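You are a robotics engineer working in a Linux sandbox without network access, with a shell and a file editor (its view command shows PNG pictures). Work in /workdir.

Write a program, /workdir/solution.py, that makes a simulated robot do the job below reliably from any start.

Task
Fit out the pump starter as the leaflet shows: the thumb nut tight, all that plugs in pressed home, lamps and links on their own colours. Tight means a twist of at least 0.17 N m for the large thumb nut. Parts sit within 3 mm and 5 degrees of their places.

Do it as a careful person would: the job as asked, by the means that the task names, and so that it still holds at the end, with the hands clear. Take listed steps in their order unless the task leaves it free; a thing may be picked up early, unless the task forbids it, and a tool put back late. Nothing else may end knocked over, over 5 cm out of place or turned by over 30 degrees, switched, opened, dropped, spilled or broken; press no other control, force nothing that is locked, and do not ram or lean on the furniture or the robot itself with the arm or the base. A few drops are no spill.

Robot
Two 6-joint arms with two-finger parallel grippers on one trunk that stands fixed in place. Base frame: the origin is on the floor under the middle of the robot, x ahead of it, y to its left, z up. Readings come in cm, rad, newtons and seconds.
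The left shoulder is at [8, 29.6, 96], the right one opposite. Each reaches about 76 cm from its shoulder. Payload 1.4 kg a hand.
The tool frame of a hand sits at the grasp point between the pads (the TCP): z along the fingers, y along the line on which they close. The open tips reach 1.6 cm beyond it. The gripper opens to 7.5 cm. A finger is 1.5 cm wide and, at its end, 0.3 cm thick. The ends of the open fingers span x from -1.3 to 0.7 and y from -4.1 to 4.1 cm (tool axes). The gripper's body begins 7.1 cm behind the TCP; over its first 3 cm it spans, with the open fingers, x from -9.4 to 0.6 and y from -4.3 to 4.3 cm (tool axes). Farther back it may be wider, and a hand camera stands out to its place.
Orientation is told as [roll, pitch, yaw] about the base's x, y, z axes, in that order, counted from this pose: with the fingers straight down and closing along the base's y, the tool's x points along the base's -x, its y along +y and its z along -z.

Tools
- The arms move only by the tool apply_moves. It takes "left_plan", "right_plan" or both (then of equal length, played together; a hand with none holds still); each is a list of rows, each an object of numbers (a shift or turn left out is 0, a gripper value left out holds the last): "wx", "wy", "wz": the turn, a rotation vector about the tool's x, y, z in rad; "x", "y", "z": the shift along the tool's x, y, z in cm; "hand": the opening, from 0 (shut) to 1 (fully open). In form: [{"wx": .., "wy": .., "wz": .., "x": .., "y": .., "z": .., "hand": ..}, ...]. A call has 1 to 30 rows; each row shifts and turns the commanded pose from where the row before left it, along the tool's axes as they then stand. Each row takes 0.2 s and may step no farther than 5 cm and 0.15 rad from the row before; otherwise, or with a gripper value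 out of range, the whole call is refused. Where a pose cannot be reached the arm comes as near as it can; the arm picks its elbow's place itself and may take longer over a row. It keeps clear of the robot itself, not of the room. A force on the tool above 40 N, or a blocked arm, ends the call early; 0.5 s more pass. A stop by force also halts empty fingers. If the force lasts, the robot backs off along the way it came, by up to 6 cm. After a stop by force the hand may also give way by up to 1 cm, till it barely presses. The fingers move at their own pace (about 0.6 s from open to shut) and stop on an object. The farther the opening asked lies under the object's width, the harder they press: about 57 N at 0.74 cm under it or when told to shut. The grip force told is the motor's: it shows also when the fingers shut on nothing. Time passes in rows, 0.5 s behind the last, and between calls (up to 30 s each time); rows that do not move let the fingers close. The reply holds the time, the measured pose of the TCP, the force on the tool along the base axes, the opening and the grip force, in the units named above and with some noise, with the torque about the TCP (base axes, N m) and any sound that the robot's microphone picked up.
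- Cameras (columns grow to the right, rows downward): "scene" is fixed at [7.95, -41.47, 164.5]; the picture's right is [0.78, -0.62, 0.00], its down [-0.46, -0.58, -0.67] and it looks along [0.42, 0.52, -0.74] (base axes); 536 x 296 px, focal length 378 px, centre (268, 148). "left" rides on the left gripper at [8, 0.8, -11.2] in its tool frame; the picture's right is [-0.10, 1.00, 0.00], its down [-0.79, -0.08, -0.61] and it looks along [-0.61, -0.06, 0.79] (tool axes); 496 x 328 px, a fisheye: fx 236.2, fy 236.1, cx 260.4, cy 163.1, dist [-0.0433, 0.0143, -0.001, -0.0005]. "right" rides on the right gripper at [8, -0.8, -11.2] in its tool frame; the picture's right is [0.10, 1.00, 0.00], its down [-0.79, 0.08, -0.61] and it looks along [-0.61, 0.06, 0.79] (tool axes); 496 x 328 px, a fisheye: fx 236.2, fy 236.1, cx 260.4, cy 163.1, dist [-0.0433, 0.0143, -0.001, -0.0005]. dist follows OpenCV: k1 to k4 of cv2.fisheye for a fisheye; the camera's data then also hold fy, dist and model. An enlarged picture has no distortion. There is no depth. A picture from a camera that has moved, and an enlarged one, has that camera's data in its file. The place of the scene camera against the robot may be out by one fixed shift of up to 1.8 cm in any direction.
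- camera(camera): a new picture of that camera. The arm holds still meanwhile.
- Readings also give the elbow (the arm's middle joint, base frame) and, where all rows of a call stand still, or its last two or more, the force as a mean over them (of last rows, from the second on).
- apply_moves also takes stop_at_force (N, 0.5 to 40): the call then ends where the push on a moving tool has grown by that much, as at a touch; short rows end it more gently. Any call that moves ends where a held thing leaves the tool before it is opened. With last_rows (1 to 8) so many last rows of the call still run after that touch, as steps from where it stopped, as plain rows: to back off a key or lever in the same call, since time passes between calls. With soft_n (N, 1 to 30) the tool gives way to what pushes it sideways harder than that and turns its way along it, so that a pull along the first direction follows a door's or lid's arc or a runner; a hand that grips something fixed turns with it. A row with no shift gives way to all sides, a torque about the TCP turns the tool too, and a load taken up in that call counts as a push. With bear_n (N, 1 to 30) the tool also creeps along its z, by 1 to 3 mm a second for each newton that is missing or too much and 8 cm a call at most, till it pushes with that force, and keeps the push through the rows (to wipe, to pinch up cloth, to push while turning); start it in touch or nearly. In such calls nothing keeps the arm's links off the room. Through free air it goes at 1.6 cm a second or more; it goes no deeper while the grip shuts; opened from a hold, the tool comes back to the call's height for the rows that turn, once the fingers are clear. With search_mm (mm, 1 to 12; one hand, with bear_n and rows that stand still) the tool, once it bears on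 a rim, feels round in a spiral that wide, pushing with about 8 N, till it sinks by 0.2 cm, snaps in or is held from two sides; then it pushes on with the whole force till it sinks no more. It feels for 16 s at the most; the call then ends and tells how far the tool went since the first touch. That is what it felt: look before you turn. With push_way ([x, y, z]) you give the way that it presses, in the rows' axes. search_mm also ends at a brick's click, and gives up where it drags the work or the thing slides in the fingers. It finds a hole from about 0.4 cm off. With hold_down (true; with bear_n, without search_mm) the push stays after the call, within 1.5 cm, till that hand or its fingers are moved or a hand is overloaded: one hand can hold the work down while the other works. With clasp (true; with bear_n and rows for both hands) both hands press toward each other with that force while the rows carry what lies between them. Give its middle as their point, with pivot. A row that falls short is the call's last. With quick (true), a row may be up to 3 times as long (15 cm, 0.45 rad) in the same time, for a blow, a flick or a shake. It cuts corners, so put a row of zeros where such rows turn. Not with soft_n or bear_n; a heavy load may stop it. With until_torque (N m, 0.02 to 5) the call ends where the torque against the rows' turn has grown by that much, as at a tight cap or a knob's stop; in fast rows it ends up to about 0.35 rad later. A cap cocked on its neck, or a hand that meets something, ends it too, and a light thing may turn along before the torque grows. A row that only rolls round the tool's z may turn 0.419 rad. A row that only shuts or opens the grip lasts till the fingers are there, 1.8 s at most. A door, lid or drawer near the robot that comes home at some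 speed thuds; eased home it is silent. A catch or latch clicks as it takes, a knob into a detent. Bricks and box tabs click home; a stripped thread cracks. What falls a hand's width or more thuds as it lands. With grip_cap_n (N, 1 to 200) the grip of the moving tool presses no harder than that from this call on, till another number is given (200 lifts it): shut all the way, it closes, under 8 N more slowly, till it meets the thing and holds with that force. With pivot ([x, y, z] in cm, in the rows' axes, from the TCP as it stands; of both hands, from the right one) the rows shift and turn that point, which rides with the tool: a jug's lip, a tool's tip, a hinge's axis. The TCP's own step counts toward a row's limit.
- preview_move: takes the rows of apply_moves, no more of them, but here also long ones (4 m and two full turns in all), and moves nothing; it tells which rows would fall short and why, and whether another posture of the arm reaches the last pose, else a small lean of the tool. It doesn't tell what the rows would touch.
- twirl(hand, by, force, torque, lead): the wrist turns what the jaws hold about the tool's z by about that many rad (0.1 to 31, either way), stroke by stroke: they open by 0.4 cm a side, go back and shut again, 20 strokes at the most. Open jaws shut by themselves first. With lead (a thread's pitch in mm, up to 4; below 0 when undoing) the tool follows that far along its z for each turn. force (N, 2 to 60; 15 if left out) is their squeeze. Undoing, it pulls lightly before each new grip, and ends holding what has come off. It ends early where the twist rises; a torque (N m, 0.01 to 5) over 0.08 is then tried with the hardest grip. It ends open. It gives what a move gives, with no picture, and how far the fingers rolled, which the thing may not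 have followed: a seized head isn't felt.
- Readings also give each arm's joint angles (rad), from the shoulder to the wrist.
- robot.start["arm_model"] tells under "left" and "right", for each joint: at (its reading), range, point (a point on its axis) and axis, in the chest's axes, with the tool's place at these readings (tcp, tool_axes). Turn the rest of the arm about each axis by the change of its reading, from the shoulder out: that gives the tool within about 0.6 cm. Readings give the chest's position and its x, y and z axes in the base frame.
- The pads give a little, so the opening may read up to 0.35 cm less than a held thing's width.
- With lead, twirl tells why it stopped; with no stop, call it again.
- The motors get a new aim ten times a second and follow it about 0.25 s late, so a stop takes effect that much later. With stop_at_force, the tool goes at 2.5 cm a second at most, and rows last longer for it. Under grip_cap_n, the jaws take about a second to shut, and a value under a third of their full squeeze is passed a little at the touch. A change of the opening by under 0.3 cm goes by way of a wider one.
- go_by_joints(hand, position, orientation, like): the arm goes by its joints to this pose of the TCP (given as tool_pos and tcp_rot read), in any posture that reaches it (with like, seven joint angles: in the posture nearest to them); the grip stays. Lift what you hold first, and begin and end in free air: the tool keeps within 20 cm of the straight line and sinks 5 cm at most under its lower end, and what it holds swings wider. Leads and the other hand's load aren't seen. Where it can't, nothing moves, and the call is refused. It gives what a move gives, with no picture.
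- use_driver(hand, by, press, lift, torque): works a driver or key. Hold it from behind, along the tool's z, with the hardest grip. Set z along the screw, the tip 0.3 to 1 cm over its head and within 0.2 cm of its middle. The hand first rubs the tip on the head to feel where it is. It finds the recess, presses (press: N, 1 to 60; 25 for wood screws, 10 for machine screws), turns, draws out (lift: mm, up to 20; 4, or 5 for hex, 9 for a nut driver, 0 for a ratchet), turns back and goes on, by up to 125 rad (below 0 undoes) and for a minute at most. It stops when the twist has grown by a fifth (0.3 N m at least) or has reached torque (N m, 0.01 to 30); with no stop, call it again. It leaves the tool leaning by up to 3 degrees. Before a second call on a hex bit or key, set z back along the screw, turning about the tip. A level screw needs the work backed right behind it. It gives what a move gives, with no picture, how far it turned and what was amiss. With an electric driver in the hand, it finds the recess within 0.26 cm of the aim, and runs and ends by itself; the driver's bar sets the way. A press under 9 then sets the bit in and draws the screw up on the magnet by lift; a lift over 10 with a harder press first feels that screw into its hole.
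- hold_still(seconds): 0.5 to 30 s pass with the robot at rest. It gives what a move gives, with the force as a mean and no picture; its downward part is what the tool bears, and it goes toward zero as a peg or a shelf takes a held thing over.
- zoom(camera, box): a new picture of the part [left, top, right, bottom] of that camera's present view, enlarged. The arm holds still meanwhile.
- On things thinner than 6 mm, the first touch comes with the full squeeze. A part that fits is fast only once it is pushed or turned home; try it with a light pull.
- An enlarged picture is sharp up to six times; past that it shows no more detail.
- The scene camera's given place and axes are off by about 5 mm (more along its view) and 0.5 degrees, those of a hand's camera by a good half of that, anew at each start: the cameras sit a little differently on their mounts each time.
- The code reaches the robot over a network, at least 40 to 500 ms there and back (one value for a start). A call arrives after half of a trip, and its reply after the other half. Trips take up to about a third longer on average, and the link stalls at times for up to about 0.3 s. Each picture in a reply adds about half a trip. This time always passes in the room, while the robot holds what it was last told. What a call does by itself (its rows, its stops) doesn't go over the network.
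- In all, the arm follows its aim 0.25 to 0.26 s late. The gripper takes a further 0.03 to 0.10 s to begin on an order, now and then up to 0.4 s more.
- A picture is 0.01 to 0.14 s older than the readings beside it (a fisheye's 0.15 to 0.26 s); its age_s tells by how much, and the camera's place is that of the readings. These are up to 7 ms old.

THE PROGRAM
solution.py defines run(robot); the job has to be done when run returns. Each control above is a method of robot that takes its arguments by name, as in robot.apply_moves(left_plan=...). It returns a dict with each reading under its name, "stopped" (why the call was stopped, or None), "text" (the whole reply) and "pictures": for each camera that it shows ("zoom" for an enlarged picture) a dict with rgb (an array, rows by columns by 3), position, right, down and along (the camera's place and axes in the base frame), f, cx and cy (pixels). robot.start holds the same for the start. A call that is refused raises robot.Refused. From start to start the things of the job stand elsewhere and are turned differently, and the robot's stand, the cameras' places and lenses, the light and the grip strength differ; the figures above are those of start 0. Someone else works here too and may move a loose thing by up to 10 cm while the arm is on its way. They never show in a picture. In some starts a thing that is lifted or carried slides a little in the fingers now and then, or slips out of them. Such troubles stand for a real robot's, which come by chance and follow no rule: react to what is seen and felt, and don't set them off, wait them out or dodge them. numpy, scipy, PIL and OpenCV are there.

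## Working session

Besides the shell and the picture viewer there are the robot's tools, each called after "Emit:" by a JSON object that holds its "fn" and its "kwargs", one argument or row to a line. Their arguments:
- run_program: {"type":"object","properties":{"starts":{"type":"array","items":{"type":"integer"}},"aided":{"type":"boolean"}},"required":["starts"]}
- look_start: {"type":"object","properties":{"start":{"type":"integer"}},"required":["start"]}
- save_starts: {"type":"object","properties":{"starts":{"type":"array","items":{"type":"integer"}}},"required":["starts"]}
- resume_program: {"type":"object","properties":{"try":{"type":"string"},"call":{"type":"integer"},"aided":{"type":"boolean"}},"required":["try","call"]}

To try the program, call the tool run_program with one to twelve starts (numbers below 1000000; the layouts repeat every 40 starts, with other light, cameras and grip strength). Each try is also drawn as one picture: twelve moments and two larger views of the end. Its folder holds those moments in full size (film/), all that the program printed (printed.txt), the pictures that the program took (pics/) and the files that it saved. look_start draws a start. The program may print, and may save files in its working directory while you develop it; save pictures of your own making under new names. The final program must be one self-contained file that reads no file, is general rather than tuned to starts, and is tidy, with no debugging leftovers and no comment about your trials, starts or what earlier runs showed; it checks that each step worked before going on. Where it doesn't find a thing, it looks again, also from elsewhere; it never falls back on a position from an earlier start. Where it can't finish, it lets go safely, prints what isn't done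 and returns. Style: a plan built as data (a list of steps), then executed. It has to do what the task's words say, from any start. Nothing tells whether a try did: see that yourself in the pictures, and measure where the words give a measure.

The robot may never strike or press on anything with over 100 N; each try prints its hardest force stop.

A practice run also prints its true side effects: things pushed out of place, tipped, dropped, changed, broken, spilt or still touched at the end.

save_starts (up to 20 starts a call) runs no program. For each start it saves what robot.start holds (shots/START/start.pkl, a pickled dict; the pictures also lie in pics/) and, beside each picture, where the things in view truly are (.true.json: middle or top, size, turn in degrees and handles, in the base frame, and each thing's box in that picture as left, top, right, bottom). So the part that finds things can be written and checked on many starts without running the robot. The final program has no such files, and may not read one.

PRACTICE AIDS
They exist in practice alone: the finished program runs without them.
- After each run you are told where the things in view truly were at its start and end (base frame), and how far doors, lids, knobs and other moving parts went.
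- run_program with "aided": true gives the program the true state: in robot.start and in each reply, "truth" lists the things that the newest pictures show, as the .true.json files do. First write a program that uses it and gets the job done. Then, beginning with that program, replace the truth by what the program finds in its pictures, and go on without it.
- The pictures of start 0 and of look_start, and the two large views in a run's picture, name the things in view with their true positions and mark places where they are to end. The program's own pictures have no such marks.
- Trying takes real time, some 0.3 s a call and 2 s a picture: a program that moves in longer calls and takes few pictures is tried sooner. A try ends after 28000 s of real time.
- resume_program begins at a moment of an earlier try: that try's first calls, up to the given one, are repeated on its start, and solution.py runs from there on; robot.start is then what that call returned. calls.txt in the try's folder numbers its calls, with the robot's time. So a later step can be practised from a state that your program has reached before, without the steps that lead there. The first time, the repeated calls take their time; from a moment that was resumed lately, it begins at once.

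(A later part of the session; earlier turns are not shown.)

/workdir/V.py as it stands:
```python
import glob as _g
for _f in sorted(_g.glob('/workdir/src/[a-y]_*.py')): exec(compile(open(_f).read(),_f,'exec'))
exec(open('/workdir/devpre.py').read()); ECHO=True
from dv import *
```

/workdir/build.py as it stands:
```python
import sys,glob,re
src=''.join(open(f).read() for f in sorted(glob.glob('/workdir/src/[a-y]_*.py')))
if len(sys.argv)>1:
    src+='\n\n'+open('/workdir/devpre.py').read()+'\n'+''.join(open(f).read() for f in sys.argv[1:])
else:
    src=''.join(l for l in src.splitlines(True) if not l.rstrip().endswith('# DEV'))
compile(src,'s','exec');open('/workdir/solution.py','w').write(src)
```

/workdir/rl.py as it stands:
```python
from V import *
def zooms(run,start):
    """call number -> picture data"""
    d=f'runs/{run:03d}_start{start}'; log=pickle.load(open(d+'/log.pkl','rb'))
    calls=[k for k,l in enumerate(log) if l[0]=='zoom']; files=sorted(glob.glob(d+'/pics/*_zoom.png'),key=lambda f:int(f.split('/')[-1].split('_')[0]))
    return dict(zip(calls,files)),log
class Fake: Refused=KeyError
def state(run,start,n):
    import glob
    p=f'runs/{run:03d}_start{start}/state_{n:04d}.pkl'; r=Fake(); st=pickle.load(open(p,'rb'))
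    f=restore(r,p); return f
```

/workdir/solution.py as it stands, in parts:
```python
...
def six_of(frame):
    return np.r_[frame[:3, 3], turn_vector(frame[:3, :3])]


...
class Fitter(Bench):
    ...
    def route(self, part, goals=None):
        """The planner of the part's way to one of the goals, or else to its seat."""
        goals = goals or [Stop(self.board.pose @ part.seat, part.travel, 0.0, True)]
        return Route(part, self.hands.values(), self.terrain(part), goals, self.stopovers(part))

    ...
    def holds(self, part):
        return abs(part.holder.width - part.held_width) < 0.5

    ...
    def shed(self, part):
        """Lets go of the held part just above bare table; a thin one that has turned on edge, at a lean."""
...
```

Emit:
{"fn": "resume_program", "kwargs": {
  "try": "runs/038_start345",
  "call": 414
}}

```text
start 345: the program ran to its end; ended at 908 s after 153 calls; force stops 0; side effects: none; picture: runs/040_start345/film.png
truly, at the start (base frame, cm): start capacitor middle [72.8, 26.4, 77.6], turned -57.0 degrees; run capacitor middle [64.9, 24.5, 77.6], turned -82.0 degrees; capacitor strap middle [64.8, -13.0, 76.0], turned -91.0 degrees; fuse carrier middle [53.1, 35.4, 76.5], turned -60.0 degrees; plug-in relay middle [46.3, 31.5, 76.7], turned -60.0 degrees; fuse carrier middle [55.9, 30.6, 76.5], turned -60.0 degrees; plug-in relay middle [49.2, 26.6, 76.7], turned -60.0 degrees; red pilot lamp middle [48.5, -13.1, 76.3], turned -93.0 degrees; red link plug middle [42.2, -17.3, 76.2], turned -93.0 degrees; yellow pilot lamp middle [48.2, -17.5, 76.3], turned -93.0 degrees; yellow link plug middle [42.7, -8.2, 76.2], turned -93.0 degrees; green pilot lamp middle [48.7, -8.7, 76.3], turned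 -93.0 degrees; blue link plug middle [42.5, -12.8, 76.2], turned -93.0 degrees; large thumb nut middle [69.9, -4.4, 74.7], turned -105.0 degrees; brown mailer left front ear middle [41.8, -39.5, 74.1], turned to -0.0 degrees (shut 90.0, open 0.0); brown mailer front wall middle [41.7, -51.0, 74.1], turned to 0.0 degrees (shut 90.0, open 0.0)
truly, at the end (base frame, cm): start capacitor middle [65.1, 15.8, 78.8], turned -113.0 degrees; run capacitor middle [65.1, 9.4, 78.8], turned -115.0 degrees; capacitor strap middle [65.1, 12.6, 82.1], turned -90.0 degrees; fuse carrier middle [53.1, 35.4, 76.5], turned -60.0 degrees; plug-in relay middle [46.3, 31.5, 76.7], turned -60.0 degrees; fuse carrier middle [55.9, 30.6, 76.5], turned -60.0 degrees; plug-in relay middle [49.2, 26.6, 76.7], turned -60.0 degrees; red pilot lamp middle [48.5, -13.1, 76.3], turned -93.0 degrees; red link plug middle [42.2, -17.3, 76.2], turned -93.0 degrees; yellow pilot lamp middle [48.2, -17.5, 76.3], turned -93.0 degrees; yellow link plug middle [42.7, -8.2, 76.2], turned -93.0 degrees; green pilot lamp middle [48.7, -8.7, 76.3], turned -93.0 degrees; blue link plug middle [42.5, -12.8, 76.2], turned -93.0 degrees; large thumb nut middle [69.9, -4.4, 74.7], turned -105.0 degrees; brown mailer left front ear middle [41.8, -39.5, 74.1], turned to -0.0 degrees (shut 90.0, open 0.0); fuse block middle [51.4, 31.2, 74.7], turned -60.0 degrees
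truly, parts that move: brown mailer left front ear turns from 90 (shut) to 0 (open) degrees: -0 at the start, -0 to -0 on the way, -0 at the end; brown mailer front wall turns from 90 (shut) to 0 (open) degrees: 0 at the start, 0 to 0 on the way, 0 at the end
strap: no grasp leads to its place
```

```bash
cd /workdir; W=140 ./L 40 345 'taking|TROUBLE|closed|identified|placing|slide|topple|STOPP|at \[|CHECK (held|laid)' | head -40
```

```text
[423] identified strap .576 [68.2 17. 82.3] [-.07 .08 -.99]
[423] taking strap 17.656 left 12 1.0 [67.463 17.821 83.251 .97 2.12 -.445]
[428] identified strap .134 [68.8 17.6 82.] [.61 .03 .79]
[429] identified strap .0 [58.8 -3.2 74.4] [. -. -1.]
[430] identified strap -.061 [77.3 -42.5 79.] [.6 -.79 -.12]
[431] identified strap .14 [47.7 -40.1 79.8] [.1 .14 -.98]
[432] identified strap .099 [68.7 17.6 82.1] [.62 .03 .79]
[433] identified strap -.047 [64.3 14.4 82.7] [-.09 -.38 .92]
[437] identified strap 1.004 [40.8 21.6 74.9] [-.01 1. .]
[437] TROUBLE strap no grasp leads to its place
[442] identified strap .884 [40.8 21.7 74.9] [-.01 1. .]
[442] topple .224 left [-.035 3.5] [40.788 20.399 76.8 -.172 2.788 .03]
[453] identified strap 1.055 [40.3 23.1 74.4] [. -. -1.]
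[453] taking strap 11.944 left 12 1.0 [40.453 23.102 75.877 .013 -3.054 .001]
[458] identified strap 1.079 [40.2 23.2 73.8] [-. . 1.]
[458] taking strap 11.939 left 12 1.0 [40.362 23.155 75.877 .015 -3.054 .001]
[473] closed 2.1 2.2 60.1 [.041 -.028 -.011 -.001 -. .]
[477] CHECK held 477
[477] placing False 11.26 12
[505] identified strap .895 [55.4 12.8 76.2] [. . 1.]
[505] CHECK laid 505
[505] taking strap 8.435 left 12 1.0 [54.923 13.578 77.4 1.85 1.818 .105]
[511] identified strap .868 [55.3 12.9 76.2] [. . 1.]
[511] taking strap 8.335 left 12 1.0 [54.929 12.725 77.424 -2.066 2.056 -.722]
[517] identified strap .979 [55.3 12.9 76.2] [. . 1.]
[532] closed 2.12 2.247 60.3 [.019 .021 .01 . . -.]
[539] CHECK held 539
[539] placing True 3.598 12
[558] at [.047 -.042 .092 -.002 -.003 .005] False
```

```bash
cd /workdir && cp -r src src_040 && cat > t44.py <<'EOF'
from rl import *
f=state(38,345,365); s=f.things['strap']; h=s.holder; f.shunned=[]; print(h.side,h.width,f.holds(s))
class Stop_(Exception): pass
def follow(route): print('route',[six_of(t).round(1).tolist() for t in route], route[-1][:3,1].round(2)); raise Stop_
h.follow=follow
try: f.shed(s)
except Stop_: pass
EOF
OMP_NUM_THREADS=1 timeout 200 python t44.py 2>&1 | tail -4; python build.py && python lint.py; head -30 solution.py; grep -nE "LOG|SHOW|CHECK|DEV|open\(|pickle|truth" solution.py | head; diff <(cat src_032/*.py) <(cat src/*.py) | grep '^>' | cut -c3- | head -120
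```

```text
left 0.52 False
path left 1 0.8
route [[41.4, -2.0, 81.3, 0.1, 2.8, -0.8]] [ 0.14  0.85 -0.51]
used once: []
2556 lines; >120: 0 max 120
[]
"""Fits out the pump starter as its leaflet shows.

The hand cameras measure every part against solid models of the kit.  Lengths are in cm, angles in rad,
poses are 4 x 4 matrices, and `a_b` names the pose of b in the frame of a.
"""
import contextlib
import functools
import itertools
import math
from collections import namedtuple

import cv2
import numpy as np
from numpy.linalg import inv, norm
from scipy.spatial import ConvexHull
from scipy.spatial.transform import Rotation


class Trouble(Exception):
    """A step did not come out as it should."""


# ---------------------------------------------------------------- poses

DEG = math.pi / 180
AHEAD, LEFT, UP = np.eye(3)
FINGERS_DOWN = np.diag([-1.0, 1.0, -1.0])


def turn(vector):
    is_base = is_printed = is_thin = False
        self.snapped = self.unclear = False
        self.empty_grips = []
    """The turns in which a part may be set down; an oblong one had rather not be reversed."""
    return [Spin(2 * math.pi * k / count, cost=2.5 * k * (count == 2)) for k in range(count)]
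    strap.is_thin = True
    corners = np.array([[1.08, -1.11, 1.18], [1.08, 1.11, 1.18], [1.08, 1.11, 2.81], [1.08, -1.11, 2.81]])
    labels = [Mark(corners * [side, 1, 1], side * AHEAD, WHITE) for side in (-1, 1)]
                 *pins([(x, y) for x in (-0.55, 0.55) for y in (-0.8, 0.8)], 0.14)], labels)
    return Part(name, body, upright(-1.6, y, SOCKET_TOP), PIN_LENGTH, pinches, 2,
def as_before(part, frame):
    """Of the two poses in which an oblong part looks the same, the one that is turned more as it last was."""
    before = part.lost_at if part.pose is None else part.pose
    is_reversed = part.folds == 2 and before is not None and (frame * before)[:3, :2].sum() < 0
    return frame @ half_turns(part)[2] if is_reversed else frame


def on_edge_near(part, frame, level):
    """The poses of a thin part that stands on its long edge, side by side along this pose."""
    rest = next(rest for rest in resting_poses(part, SHAKY) if abs(rest[2, 2]) < 0.5)
    heading = math.atan2(frame[1, 1], frame[0, 1]) - math.atan2(rest[1, 1], rest[0, 1])
    return [upright(*frame[:2, 3], level, heading) @ rest @ upright(0, 0, aside) for aside in (-1, 0, 1)]


    def is_on_table(self, part, frame):
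        return any(norm(frame[2, 2:] - raised(rest, self.level)[2, 2:]) < 0.05 for rest in resting_poses(part, SHAKY))

    def distance(self, frame):
        """How far a pose is from the nearer shoulder."""
        return min(norm(frame[:3, 3] - hand.arm.base) for hand in self.hands.values())

        """Notes that a part lies at this pose: squarely on the table, or else on the nearest base."""
        flat, frame = self.is_on_table(part, frame), frame @ usual_way(part, frame)
            part.lost_at = part.pose if part.lost_at is None else part.lost_at
            part.last_rest = part.last_rest if is_carried(part) else part.pose
                if frame[2, 3] < self.level + 9 and self.distance(frame) < (75 if part.is_thin else 80)]
        cells, (core, leeway) = cells_of(points), (points, 0.55) if part.is_thin else (points.mean(0), 0.3)
        inside = min(solid.gap(carry(inv(thing.pose), core)).min()
        return np.clip(max(hanging - 0.15, sunk, -10 * (inside + leeway)), 0, 2)

    def suspicion(self, hand, part, frame):
        """How much speaks against a sighting that is out of reach, or where the fingers have found nothing.

        Any pair of lines passes for a thin part that is seen edge-on and need not lie on the table.
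        """
        facing = abs(unit((frame - hand.camera)[:3, 3]) @ frame[:3, 2])
        mere_lines = 0.1 + 2 * max(0.33 - facing, 0) if part.is_thin and not self.is_on_table(part, frame) else 0
        refuted = sum(norm((frame - missed)[:3, 3]) < 5 for missed in part.empty_grips)
        return 0.06 * max(self.distance(frame) - 72, 0) + min(0.1 * refuted, 0.3) + mere_lines
            score -= 0.15 * self.unsoundness(part, terrain, carry(seen, outline)) + self.suspicion(hand, part, seen)
        if best.score < 0.8 and part.is_thin:
            best = improved(best, map(tried, on_edge_near(part, best.pose, self.level)), 0.1)
        best = improved(best, [tried(best.pose @ half_turns(part)[0])], 0.03)
        return Guess(best.score, as_before(part, best.pose))
    level_enough = wider[:, None] * (np.abs(grasps.tools[:, 2, 1]) + (abs(stop.place[2, 2]) < 0.9)) < 0.08
            part.unclear = fit.quality < 0.65
        if hand.width < 0.25:
            part.empty_grips.append(part.pose)
        part.last_rest, part.lost_at, part.held_width, part.snapped = part.pose, None, hand.width, False
        for count, (along, across) in enumerate(NEAR_MISSES):
            if count >= 3 and part.unclear:
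                break
    def topple(self, part):
        """Pushes over a thin part that stands on its edge, if the shut fingertips can get at it."""
        before, beside = self.terrain(), self.terrain(part)
        spot = np.r_[ball_of(part.body, part.pose, 0)[0][:2], top_of(part) - 0.7]
        slides = [best_slide(hand, before, beside, [spot], 1.6, way * part.pose[:2, 2])
                  for hand in self.hands.values() for way in (-3.5, 3.5)]
        cost, hand, tool, shift = min(slides, key=lambda slide: slide.cost)
        LOG("topple", cost, hand.side, shift, six_of(tool))  # DEV
        if cost == np.inf:
            return
        self.travel(hand, within_reach(hand, raised(tool, 4.0)))
        hand.open_to(0, LIGHT_GRIP)
        for height in (1.5, 0.0):
            hand.settle(raised(tool, height), 0.3, 0.2, 2 * DEG)
        hand.move(upright(*shift) @ tool, 0.4)
        hand.rise(4.0)
        hand.open_to(FULL_OPENING)
        self.lose(part)
        self.review(hand, hand.look_at(spot, 12.0))
        self.survey(part)

        if part.is_thin and not is_carried(part) and abs(part.pose[2, 0]) > 0.9:
            self.topple(part)
        """Lets go of the held part just above bare table; a thin one that has turned on edge, at a lean."""
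        rotations = [hand.pose[:3, :3], tool_rotation(0, 15 * DEG)]
        if part.is_thin and not self.holds(part):
            rotations = [rotations[1] @ turn(lean * DEG * AHEAD) for lean in (-32, 32)]
        for rotation in rotations:
                if part is not keep or part.unclear or not self.holds(part):
```

```bash
cd /workdir && python build.py && python lint.py; wc -l solution.py; md5sum solution.py; ls runs | tail -3
```

```text
used once: []
2556 lines; >120: 0 max 120
[]
2555 solution.py
f75c0b2eb7ef649324e521f7a18f5b58  solution.py
038_start351
039_start345
040_start345
```

Emit:
{"fn": "run_program", "kwargs": {
  "starts": [432,433,434,435,436,437,438,439]
}}

```text
start 432: the program ran to its end; ended at 1904 s after 1269 calls; force stops 0; side effects: none; picture: runs/041_start432/film.png
truly, at the start (base frame, cm): start capacitor middle [57.5, 27.7, 77.6], turned -90.0 degrees; run capacitor middle [63.5, 24.1, 77.6], turned -62.0 degrees; capacitor strap middle [65.3, -9.9, 76.0], turned -87.0 degrees; fuse carrier middle [48.9, 34.5, 76.5], turned -85.0 degrees; plug-in relay middle [41.1, 33.8, 76.7], turned -85.0 degrees; fuse carrier middle [49.4, 29.0, 76.5], turned -85.0 degrees; plug-in relay middle [41.6, 28.3, 76.7], turned -85.0 degrees; red pilot lamp middle [50.1, -12.2, 76.3], turned -106.0 degrees; red link plug middle [43.0, -15.0, 76.2], turned -106.0 degrees; yellow pilot lamp middle [48.9, -16.4, 76.3], turned -106.0 degrees; yellow link plug middle [45.5, -6.1, 76.2], turned -106.0 degrees; green pilot lamp middle [51.3, -7.9, 76.3], turned -106.0 degrees; blue link plug middle [44.3, -10.6, 76.2], turned -106.0 degrees; large thumb nut middle [59.2, -8.7, 74.7], turned -102.0 degrees; fuse block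 middle [45.5, 31.4, 74.7], turned -85.0 degrees; lamp block middle [47.2, -11.4, 74.7], turned -106.0 degrees
truly, at the end (base frame, cm): start capacitor middle [65.1, 15.8, 78.8], turned -123.0 degrees; run capacitor middle [65.1, 9.4, 78.8], turned -76.0 degrees; capacitor strap middle [65.1, 12.6, 82.1], turned -89.0 degrees; fuse carrier middle [64.3, -0.6, 77.5], turned -90.0 degrees; plug-in relay middle [58.9, 16.4, 77.7], turned -90.0 degrees; fuse carrier middle [64.3, 3.8, 77.5], turned -90.0 degrees; plug-in relay middle [58.9, 11.2, 77.7], turned -90.0 degrees; red pilot lamp middle [58.3, 6.4, 77.3], turned -90.0 degrees; red link plug middle [54.6, 14.2, 77.2], turned -90.0 degrees; yellow pilot lamp middle [58.3, 2.5, 77.3], turned -134.0 degrees; yellow link plug middle [54.6, 9.0, 77.2], turned -90.0 degrees; green pilot lamp middle [58.3, -1.4, 77.3], turned -110.0 degrees; blue link plug middle [54.6, 3.8, 77.2], turned -90.0 degrees; large thumb nut middle [65.1, 12.6, 83.1], turned -98.0 degrees; brown mailer left front ear middle [41.8, -39.5, 74.1], turned to -0.0 degrees (shut 90.0, open 0.0); fuse block middle [45.6, 31.4, 74.7], turned -85.0 degrees
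truly, parts that move: brown mailer left front ear turns from 90 (shut) to 0 (open) degrees: -0 at the start, -0 to -0 on the way, -0 at the end; brown mailer left inner wall turns from 90 (shut) to 0 (open) degrees: 0 at the start, 0 to 0 on the way, 0 at the end
strap rest: the fingers do not get round it

start 433: the program ran to its end; ended at 1992 s after 1464 calls; force stops 0; side effects: none; picture: runs/041_start433/film.png
truly, at the start (base frame, cm): start capacitor middle [72.8, 37.9, 77.6], turned -78.0 degrees; run capacitor middle [64.4, 25.0, 77.6], turned -60.0 degrees; capacitor strap middle [67.9, -16.6, 76.0], turned -110.0 degrees; fuse carrier middle [48.3, 36.5, 76.5], turned -64.0 degrees; plug-in relay middle [41.3, 33.1, 76.7], turned -64.0 degrees; fuse carrier middle [50.8, 31.5, 76.5], turned -64.0 degrees; plug-in relay middle [43.8, 28.1, 76.7], turned -64.0 degrees; red pilot lamp middle [49.0, -11.1, 76.3], turned -128.0 degrees; red link plug middle [41.4, -11.0, 76.2], turned -128.0 degrees; yellow pilot lamp middle [46.3, -14.6, 76.3], turned -128.0 degrees; yellow link plug middle [47.1, -3.8, 76.2], turned -128.0 degrees; green pilot lamp middle [51.7, -7.7, 76.3], turned -128.0 degrees; blue link plug middle [44.3, -7.4, 76.2], turned -128.0 degrees; large thumb nut middle [68.5, -7.4, 74.7], turned -92.0 degrees; brown mailer left front ear middle [41.8, -39.5, 74.1], turned to -0.0 degrees (shut 90.0, open 0.0); brown mailer front wall middle [41.7, -51.0, 74.1], turned to 0.0 degrees (shut 90.0, open 0.0)
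truly, at the end (base frame, cm): start capacitor middle [65.0, 15.8, 78.8], turned -135.0 degrees; run capacitor middle [65.1, 9.4, 78.8], turned -141.0 degrees; capacitor strap middle [65.1, 12.6, 82.1], turned -88.0 degrees; fuse carrier middle [64.3, -0.6, 77.5], turned -90.0 degrees; plug-in relay middle [58.9, 16.4, 77.7], turned -90.0 degrees; fuse carrier middle [64.3, 3.8, 77.5], turned -90.0 degrees; plug-in relay middle [58.8, 11.2, 77.7], turned -90.0 degrees; red pilot lamp middle [58.3, 6.4, 77.3], turned -80.0 degrees; red link plug middle [54.6, 14.2, 77.2], turned -90.0 degrees; yellow pilot lamp middle [58.3, 2.5, 77.3], turned -101.0 degrees; yellow link plug middle [54.6, 9.0, 77.2], turned -90.0 degrees; green pilot lamp middle [58.3, -1.4, 77.3], turned -120.0 degrees; blue link plug middle [54.6, 3.8, 77.2], turned -90.0 degrees; large thumb nut middle [65.1, 12.6, 83.1], turned -107.0 degrees; fuse block middle [46.3, 32.4, 74.7], turned -64.0 degrees; brown mailer left front ear middle [41.8, -39.5, 74.1], turned to -0.0 degrees (shut 90.0, open 0.0)
truly, parts that move: brown mailer left front ear turns from 90 (shut) to 0 (open) degrees: -0 at the start, -0 to -0 on the way, -0 at the end; brown mailer front wall turns from 90 (shut) to 0 (open) degrees: 0 at the start, 0 to 0 on the way, 0 at the end; brown mailer left inner wall turns from 90 (shut) to 0 (open) degrees: 0 at the start, 0 to 0 on the way, 0 at the end

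start 434: the program ran to its end; ended at 1787 s after 1419 calls; force stops 0; side effects: none; picture: runs/041_start434/film.png
truly, at the start (base frame, cm): start capacitor middle [70.3, 36.2, 77.6], turned -80.0 degrees; run capacitor middle [65.3, 27.1, 77.6], turned -100.0 degrees; fuse carrier middle [55.2, 29.3, 76.5], turned -86.0 degrees; plug-in relay middle [47.5, 28.7, 76.7], turned -86.0 degrees; fuse carrier middle [55.6, 23.7, 76.5], turned -86.0 degrees; plug-in relay middle [47.9, 23.1, 76.7], turned -86.0 degrees; red pilot lamp middle [45.0, -11.7, 76.3], turned -91.0 degrees; red link plug middle [38.9, -16.2, 76.2], turned -91.0 degrees; yellow pilot lamp middle [44.9, -16.1, 76.3], turned -91.0 degrees; yellow link plug middle [39.1, -7.0, 76.2], turned -91.0 degrees; green pilot lamp middle [45.1, -7.3, 76.3], turned -91.0 degrees; blue link plug middle [39.0, -11.6, 76.2], turned -91.0 degrees; large thumb nut middle [62.8, -16.9, 74.7], turned -111.0 degrees; brown mailer left front ear middle [41.8, -39.5, 74.1], turned to -0.0 degrees (shut 90.0, open 0.0); brown mailer front wall middle [41.7, -51.0, 74.1], turned to 0.0 degrees (shut 90.0, open 0.0); fuse block middle [51.9, 26.2, 74.7], turned -86.0 degrees
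truly, at the end (base frame, cm): start capacitor middle [65.1, 15.8, 78.8], turned -139.0 degrees; run capacitor middle [65.1, 9.4, 78.8], turned -137.0 degrees; capacitor strap middle [65.1, 12.6, 82.1], turned -88.0 degrees; fuse carrier middle [64.3, -0.6, 77.5], turned -90.0 degrees; plug-in relay middle [58.9, 16.4, 77.7], turned -90.0 degrees; fuse carrier middle [64.3, 3.8, 77.5], turned -90.0 degrees; plug-in relay middle [58.8, 11.2, 77.7], turned -90.0 degrees; red pilot lamp middle [58.2, 6.4, 77.3], turned -49.0 degrees; red link plug middle [54.6, 14.2, 77.2], turned -90.0 degrees; yellow pilot lamp middle [58.3, 2.5, 77.3], turned -140.0 degrees; yellow link plug middle [54.6, 9.0, 77.2], turned -90.0 degrees; green pilot lamp middle [58.3, -1.4, 77.3], turned -130.0 degrees; blue link plug middle [54.6, 3.8, 77.2], turned -90.0 degrees; large thumb nut middle [65.1, 12.6, 83.1], turned -73.0 degrees; brown mailer left front ear middle [41.8, -39.5, 74.1], turned to -0.0 degrees (shut 90.0, open 0.0); lamp block middle [42.0, -11.6, 74.7], turned -91.0 degrees
truly, parts that move: brown mailer left front ear turns from 90 (shut) to 0 (open) degrees: -0 at the start, -0 to -0 on the way, -0 at the end; brown mailer front wall turns from 90 (shut) to 0 (open) degrees: 0 at the start, 0 to 0 on the way, 0 at the end; brown mailer left inner wall turns from 90 (shut) to 0 (open) degrees: 0 at the start, 0 to 0 on the way, 0 at the end; brown mailer left wall top turns from 90 (shut) to 0 (open) degrees: 0 at the start, 0 to 0 on the way, 0 at the end
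thumb nut: it has slipped from its hold

start 435: the program ran to its end; ended at 1919 s after 1425 calls; force stops 0; side effects: none; picture: runs/041_start435/film.png
truly, at the start (base frame, cm): start capacitor middle [66.2, 35.3, 77.6], turned -107.0 degrees; run capacitor middle [68.6, 25.4, 77.6], turned -71.0 degrees; capacitor strap middle [66.0, -15.1, 76.0], turned -102.0 degrees; fuse carrier middle [47.8, 35.7, 76.5], turned -68.0 degrees; plug-in relay middle [40.5, 32.7, 76.7], turned -68.0 degrees; fuse carrier middle [49.9, 30.5, 76.5], turned -68.0 degrees; plug-in relay middle [42.6, 27.5, 76.7], turned -68.0 degrees; red pilot lamp middle [49.0, -9.5, 76.3], turned -95.0 degrees; red link plug middle [42.6, -13.5, 76.2], turned -95.0 degrees; yellow pilot lamp middle [48.6, -13.8, 76.3], turned -95.0 degrees; yellow link plug middle [43.5, -4.3, 76.2], turned -95.0 degrees; green pilot lamp middle [49.4, -5.1, 76.3], turned -95.0 degrees; blue link plug middle [43.0, -8.9, 76.2], turned -95.0 degrees; large thumb nut middle [58.4, -13.2, 74.7], turned -96.0 degrees; brown mailer left front ear middle [41.8, -39.5, 74.1], turned to -0.0 degrees (shut 90.0, open 0.0); fuse block middle [45.5, 31.7, 74.7], turned -68.0 degrees
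truly, at the end (base frame, cm): start capacitor middle [65.1, 15.8, 78.8], turned -164.0 degrees; run capacitor middle [65.1, 9.4, 78.8], turned -49.0 degrees; capacitor strap middle [65.1, 12.6, 82.1], turned -89.0 degrees; fuse carrier middle [64.3, -0.6, 77.5], turned -90.0 degrees; plug-in relay middle [58.9, 16.4, 77.7], turned -90.0 degrees; fuse carrier middle [64.3, 3.8, 77.5], turned -90.0 degrees; plug-in relay middle [58.8, 11.2, 77.8], turned -90.0 degrees; red pilot lamp middle [58.3, 6.4, 77.3], turned -71.0 degrees; red link plug middle [54.6, 14.2, 77.2], turned -90.0 degrees; yellow pilot lamp middle [58.3, 2.5, 77.3], turned -69.0 degrees; yellow link plug middle [54.6, 9.0, 77.2], turned -90.0 degrees; green pilot lamp middle [58.3, -1.4, 77.3], turned -111.0 degrees; blue link plug middle [54.6, 3.8, 77.2], turned -90.0 degrees; large thumb nut middle [65.1, 12.6, 83.1], turned -121.0 degrees; brown mailer left front ear middle [41.8, -39.5, 74.1], turned to -0.0 degrees (shut 90.0, open 0.0); fuse block middle [45.5, 31.7, 74.7], turned -68.0 degrees
truly, parts that move: brown mailer left front ear turns from 90 (shut) to 0 (open) degrees: -0 at the start, -0 to -0 on the way, -0 at the end; brown mailer left inner wall turns from 90 (shut) to 0 (open) degrees: 0 at the start, 0 to 0 on the way, 0 at the end

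start 436: the program ran to its end; ended at 2184 s after 1560 calls; force stops 0; side effects: none; picture: runs/041_start436/film.png
truly, at the start (base frame, cm): start capacitor middle [64.7, 37.6, 77.6], turned -112.0 degrees; run capacitor middle [61.5, 24.9, 77.6], turned -63.0 degrees; capacitor strap middle [70.3, -13.6, 76.0], turned -105.0 degrees; fuse carrier middle [52.0, 28.7, 76.5], turned -113.0 degrees; plug-in relay middle [44.9, 31.8, 76.7], turned -113.0 degrees; fuse carrier middle [49.8, 23.6, 76.5], turned -113.0 degrees; plug-in relay middle [42.7, 26.7, 76.7], turned -113.0 degrees; red pilot lamp middle [46.7, -6.0, 76.3], turned -80.0 degrees; red link plug middle [41.6, -11.6, 76.2], turned -80.0 degrees; yellow pilot lamp middle [47.4, -10.3, 76.3], turned -80.0 degrees; yellow link plug middle [39.9, -2.5, 76.2], turned -80.0 degrees; green pilot lamp middle [45.9, -1.6, 76.3], turned -80.0 degrees; blue link plug middle [40.8, -7.0, 76.2], turned -80.0 degrees; large thumb nut middle [60.9, -16.1, 74.7], turned -97.0 degrees; fuse block middle [47.6, 27.6, 74.7], turned -113.0 degrees; lamp block middle [43.7, -6.5, 74.7], turned -80.0 degrees
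truly, at the end (base frame, cm): start capacitor middle [65.1, 15.8, 78.8], turned -176.0 degrees; run capacitor middle [65.1, 9.4, 78.8], turned -86.0 degrees; capacitor strap middle [65.1, 12.6, 82.1], turned -88.0 degrees; fuse carrier middle [64.3, -0.6, 77.5], turned -90.0 degrees; plug-in relay middle [58.9, 16.4, 77.7], turned -90.0 degrees; fuse carrier middle [64.3, 3.8, 77.5], turned -90.0 degrees; plug-in relay middle [58.9, 11.2, 77.7], turned -90.0 degrees; red pilot lamp middle [58.3, 6.4, 77.3], turned -60.0 degrees; red link plug middle [54.6, 14.2, 77.2], turned -90.0 degrees; yellow pilot lamp middle [58.3, 2.5, 77.3], turned -70.0 degrees; yellow link plug middle [54.6, 9.0, 77.2], turned -90.0 degrees; green pilot lamp middle [58.3, -1.4, 77.3], turned -112.0 degrees; blue link plug middle [54.6, 3.8, 77.2], turned -90.0 degrees; large thumb nut middle [65.1, 12.6, 83.1], turned -117.0 degrees; fuse block middle [47.7, 27.6, 74.7], turned -114.0 degrees; brown mailer left front ear middle [41.8, -39.5, 74.1], turned to -0.0 degrees (shut 90.0, open 0.0)
truly, parts that move: brown mailer left front ear turns from 90 (shut) to 0 (open) degrees: -0 at the start, -0 to -0 on the way, -0 at the end; brown mailer left inner wall turns from 90 (shut) to 0 (open) degrees: 0 at the start, 0 to 0 on the way, 0 at the end; brown mailer left lid wing turns from 90 (shut) to 0 (open) degrees: 0 at the start, 0 to 0 on the way, 0 at the end
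start capacitor: the hand was stopped on its way
strap rest: it has slipped from its hold
red link: the fingers do not get round it

start 437: the program ran to its end; ended at 2187 s after 1441 calls; force stops 0; side effects: none; picture: runs/041_start437/film.png
truly, at the start (base frame, cm): start capacitor middle [65.0, 33.7, 77.6], turned -88.0 degrees; run capacitor middle [66.1, 25.7, 77.6], turned -98.0 degrees; capacitor strap middle [78.5, -12.7, 76.0], turned -83.0 degrees; fuse carrier middle [56.6, 35.5, 76.5], turned -90.0 degrees; plug-in relay middle [48.8, 35.5, 76.7], turned -90.0 degrees; fuse carrier middle [56.6, 29.9, 76.5], turned -90.0 degrees; plug-in relay middle [48.8, 29.9, 76.7], turned -90.0 degrees; red pilot lamp middle [51.6, -17.7, 76.3], turned -95.0 degrees; red link plug middle [45.2, -21.8, 76.2], turned -95.0 degrees; yellow pilot lamp middle [51.2, -22.1, 76.3], turned -95.0 degrees; yellow link plug middle [46.0, -12.6, 76.2], turned -95.0 degrees; green pilot lamp middle [51.9, -13.3, 76.3], turned -95.0 degrees; blue link plug middle [45.6, -17.2, 76.2], turned -95.0 degrees; large thumb nut middle [46.6, -6.4, 74.7], turned -122.0 degrees; fuse block middle [53.0, 32.7, 74.7], turned -90.0 degrees; lamp block middle [48.6, -17.5, 74.7], turned -95.0 degrees
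truly, at the end (base frame, cm): start capacitor middle [65.1, 15.8, 78.8], turned -167.0 degrees; run capacitor middle [65.1, 9.4, 78.8], turned 167.0 degrees; capacitor strap middle [65.1, 12.6, 82.1], turned -89.0 degrees; fuse carrier middle [64.3, -0.6, 77.5], turned -90.0 degrees; plug-in relay middle [58.9, 16.4, 77.7], turned -90.0 degrees; fuse carrier middle [64.3, 3.8, 77.5], turned -90.0 degrees; plug-in relay middle [58.8, 11.2, 77.8], turned -90.0 degrees; red pilot lamp middle [58.3, 6.4, 77.3], turned -51.0 degrees; red link plug middle [54.6, 14.2, 77.2], turned -90.0 degrees; yellow pilot lamp middle [58.3, 2.5, 77.3], turned -54.0 degrees; yellow link plug middle [54.6, 9.0, 77.2], turned -90.0 degrees; green pilot lamp middle [58.3, -1.4, 77.3], turned -100.0 degrees; blue link plug middle [54.6, 3.8, 77.2], turned -90.0 degrees; large thumb nut middle [65.1, 12.6, 83.1], turned -89.0 degrees; brown mailer left front ear middle [41.8, -39.5, 74.1], turned to -0.0 degrees (shut 90.0, open 0.0); brown mailer left inner wall middle [50.5, -31.6, 74.1], turned to 0.0 degrees (shut 90.0, open 0.0)
truly, parts that move: brown mailer left front ear turns from 90 (shut) to 0 (open) degrees: -0 at the start, -0 to -0 on the way, -0 at the end; brown mailer left inner wall turns from 90 (shut) to 0 (open) degrees: 0 at the start, 0 to 0 on the way, 0 at the end
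strap rest: no grasp leads to its place
strap rest: no grasp leads to its place
strap rest: no grasp leads to its place
strap rest: no grasp leads to its place
strap rest: no grasp leads to its place
strap rest: the fingers did not close on it

start 438: the program ran to its end; ended at 815 s after 430 calls; force stops 0; side effects: none; picture: runs/041_start438/film.png
truly, at the start (base frame, cm): start capacitor middle [58.2, 32.8, 77.6], turned -66.0 degrees; run capacitor middle [59.8, 22.1, 77.6], turned -68.0 degrees; capacitor strap middle [66.8, -14.7, 76.0], turned -87.0 degrees; fuse carrier middle [49.4, 24.5, 76.5], turned -105.0 degrees; plug-in relay middle [41.8, 26.6, 76.7], turned -105.0 degrees; fuse carrier middle [47.9, 19.1, 76.5], turned -105.0 degrees; plug-in relay middle [40.4, 21.1, 76.7], turned -105.0 degrees; red pilot lamp middle [49.4, -16.2, 76.3], turned -94.0 degrees; red link plug middle [43.1, -20.4, 76.2], turned -94.0 degrees; yellow pilot lamp middle [49.1, -20.6, 76.3], turned -94.0 degrees; yellow link plug middle [43.7, -11.3, 76.2], turned -94.0 degrees; green pilot lamp middle [49.6, -11.8, 76.3], turned -94.0 degrees; blue link plug middle [43.4, -15.9, 76.2], turned -94.0 degrees; large thumb nut middle [58.8, -5.1, 74.7], turned -115.0 degrees; fuse block middle [45.2, 22.8, 74.7], turned -105.0 degrees; lamp block middle [46.4, -16.0, 74.7], turned -94.0 degrees
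truly, at the end (base frame, cm): start capacitor middle [65.1, 15.8, 78.8], turned -106.0 degrees; run capacitor middle [65.1, 9.4, 78.8], turned -139.0 degrees; capacitor strap middle [65.1, 12.6, 82.1], turned -91.0 degrees; fuse carrier middle [49.4, 24.5, 76.5], turned -105.0 degrees; plug-in relay middle [41.8, 26.6, 76.7], turned -105.0 degrees; fuse carrier middle [47.9, 19.1, 76.5], turned -105.0 degrees; plug-in relay middle [40.4, 21.1, 76.7], turned -105.0 degrees; red pilot lamp middle [49.4, -16.2, 76.3], turned -94.0 degrees; red link plug middle [43.1, -20.4, 76.2], turned -94.0 degrees; yellow pilot lamp middle [49.1, -20.6, 76.3], turned -94.0 degrees; yellow link plug middle [43.7, -11.3, 76.2], turned -94.0 degrees; green pilot lamp middle [49.6, -11.8, 76.3], turned -94.0 degrees; blue link plug middle [43.4, -15.9, 76.2], turned -94.0 degrees; large thumb nut middle [39.5, -3.7, 74.7], turned 119.0 degrees; fuse block middle [45.2, 22.8, 74.7], turned -105.0 degrees; brown mailer left front ear middle [41.8, -39.5, 74.1], turned to -0.0 degrees (shut 90.0, open 0.0)
truly, parts that move: brown mailer left front ear turns from 90 (shut) to 0 (open) degrees: -0 at the start, -0 to -0 on the way, -0 at the end
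thumb nut: no grasp leads to its place
thumb nut: no grasp leads to its place
thumb nut: no grasp leads to its place
thumb nut: no grasp leads to its place
thumb nut: no grasp leads to its place
thumb nut: no grasp leads to its place
thumb nut: no grasp leads to its place
thumb nut: no grasp leads to its place
thumb nut: no grasp leads to its place
thumb nut: no grasp leads to its place
thumb nut: no grasp leads to its place
thumb nut: no grasp leads to its place
Giving up (the thumb nut could not be fitted). Not done: thumb nut, strap rest, first fuse carrier, second fuse carrier, first relay, second relay, green lamp, yellow lamp, red lamp, blue link, yellow link, red link

start 439: the program ran to its end; ended at 810 s after 431 calls; force stops 0; side effects: none; picture: runs/041_start439/film.png
truly, at the start (base frame, cm): start capacitor middle [59.6, 39.7, 77.6], turned -93.0 degrees; run capacitor middle [70.5, 30.5, 77.6], turned -128.0 degrees; capacitor strap middle [70.8, -15.7, 76.0], turned -95.0 degrees; fuse carrier middle [53.5, 32.2, 76.5], turned -71.0 degrees; plug-in relay middle [46.1, 29.7, 76.7], turned -71.0 degrees; fuse carrier middle [55.2, 26.9, 76.5], turned -71.0 degrees; plug-in relay middle [47.8, 24.4, 76.7], turned -71.0 degrees; red pilot lamp middle [49.8, -14.3, 76.3], turned -77.0 degrees; red link plug middle [44.9, -20.1, 76.2], turned -77.0 degrees; yellow pilot lamp middle [50.8, -18.6, 76.3], turned -77.0 degrees; yellow link plug middle [43.0, -11.1, 76.2], turned -77.0 degrees; green pilot lamp middle [48.9, -10.0, 76.3], turned -77.0 degrees; blue link plug middle [44.0, -15.6, 76.2], turned -77.0 degrees; large thumb nut middle [59.5, -5.0, 74.7], turned -65.0 degrees; brown mailer left front ear middle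 [41.8, -39.5, 74.1], turned to -0.0 degrees (shut 90.0, open 0.0); brown mailer front wall middle [41.7, -51.0, 74.1], turned to 0.0 degrees (shut 90.0, open 0.0)
truly, at the end (base frame, cm): start capacitor middle [65.1, 15.8, 78.8], turned -149.0 degrees; run capacitor middle [65.1, 9.4, 78.8], turned -163.0 degrees; capacitor strap middle [65.1, 12.6, 82.1], turned -90.0 degrees; fuse carrier middle [53.5, 32.2, 76.5], turned -71.0 degrees; plug-in relay middle [46.1, 29.7, 76.7], turned -71.0 degrees; fuse carrier middle [55.2, 26.9, 76.5], turned -71.0 degrees; plug-in relay middle [47.8, 24.4, 76.7], turned -71.0 degrees; red pilot lamp middle [49.8, -14.3, 76.3], turned -77.0 degrees; red link plug middle [44.9, -20.1, 76.2], turned -77.0 degrees; yellow pilot lamp middle [50.8, -18.6, 76.3], turned -77.0 degrees; yellow link plug middle [43.0, -11.1, 76.2], turned -77.0 degrees; green pilot lamp middle [48.9, -10.0, 76.3], turned -77.0 degrees; blue link plug middle [44.0, -15.6, 76.2], turned -77.0 degrees; large thumb nut middle [42.2, -2.8, 74.7], turned 166.0 degrees; brown mailer left front ear middle [41.8, -39.5, 74.1], turned to -0.0 degrees (shut 90.0, open 0.0); fuse block middle [50.9, 28.4, 74.7], turned -71.0 degrees
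truly, parts that move: brown mailer left front ear turns from 90 (shut) to 0 (open) degrees: -0 at the start, -0 to -0 on the way, -0 at the end; brown mailer front wall turns from 90 (shut) to 0 (open) degrees: 0 at the start, 0 to 0 on the way, 0 at the end; brown mailer left inner wall turns from 90 (shut) to 0 (open) degrees: 0 at the start, 0 to 0 on the way, 0 at the end
thumb nut: no grasp leads to its place
thumb nut: no grasp leads to its place
thumb nut: no grasp leads to its place
thumb nut: no grasp leads to its place
thumb nut: no grasp leads to its place
thumb nut: no grasp leads to its place
thumb nut: no grasp leads to its place
thumb nut: no grasp leads to its place
thumb nut: no grasp leads to its place
thumb nut: no grasp leads to its place
thumb nut: no grasp leads to its place
thumb nut: no grasp leads to its place
Giving up (the thumb nut could not be fitted). Not done: thumb nut, strap rest, first fuse carrier, second fuse carrier, first relay, second relay, green lamp, yellow lamp, red lamp, blue link, yellow link, red link
```

```bash
cd /workdir && ls runs/041_start438 && cat runs/041_start438/printed.txt | head -5; wc -l src/*; grep -n "no grasp leads" src/*.py
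```

```text
calls.txt
film
film.png
pics
printed.txt
solution.py
thumb nut: no grasp leads to its place
thumb nut: no grasp leads to its place
thumb nut: no grasp leads to its place
thumb nut: no grasp leads to its place
thumb nut: no grasp leads to its place
   134 src/a_geom.py
    35 src/a_mat.py
   110 src/b_solid.py
   193 src/c_kit.py
   351 src/d_vision.py
   147 src/e_arm.py
   171 src/f_hand.py
   365 src/g_bench.py
   361 src/h_plan.py
   694 src/i_job.py
    35 src/j_run.py
  2596 total
src/h_plan.py:305:            raise Trouble("no grasp leads to its place")
src/i_job.py:385:        raise Trouble("no grasp leads to its place")
```

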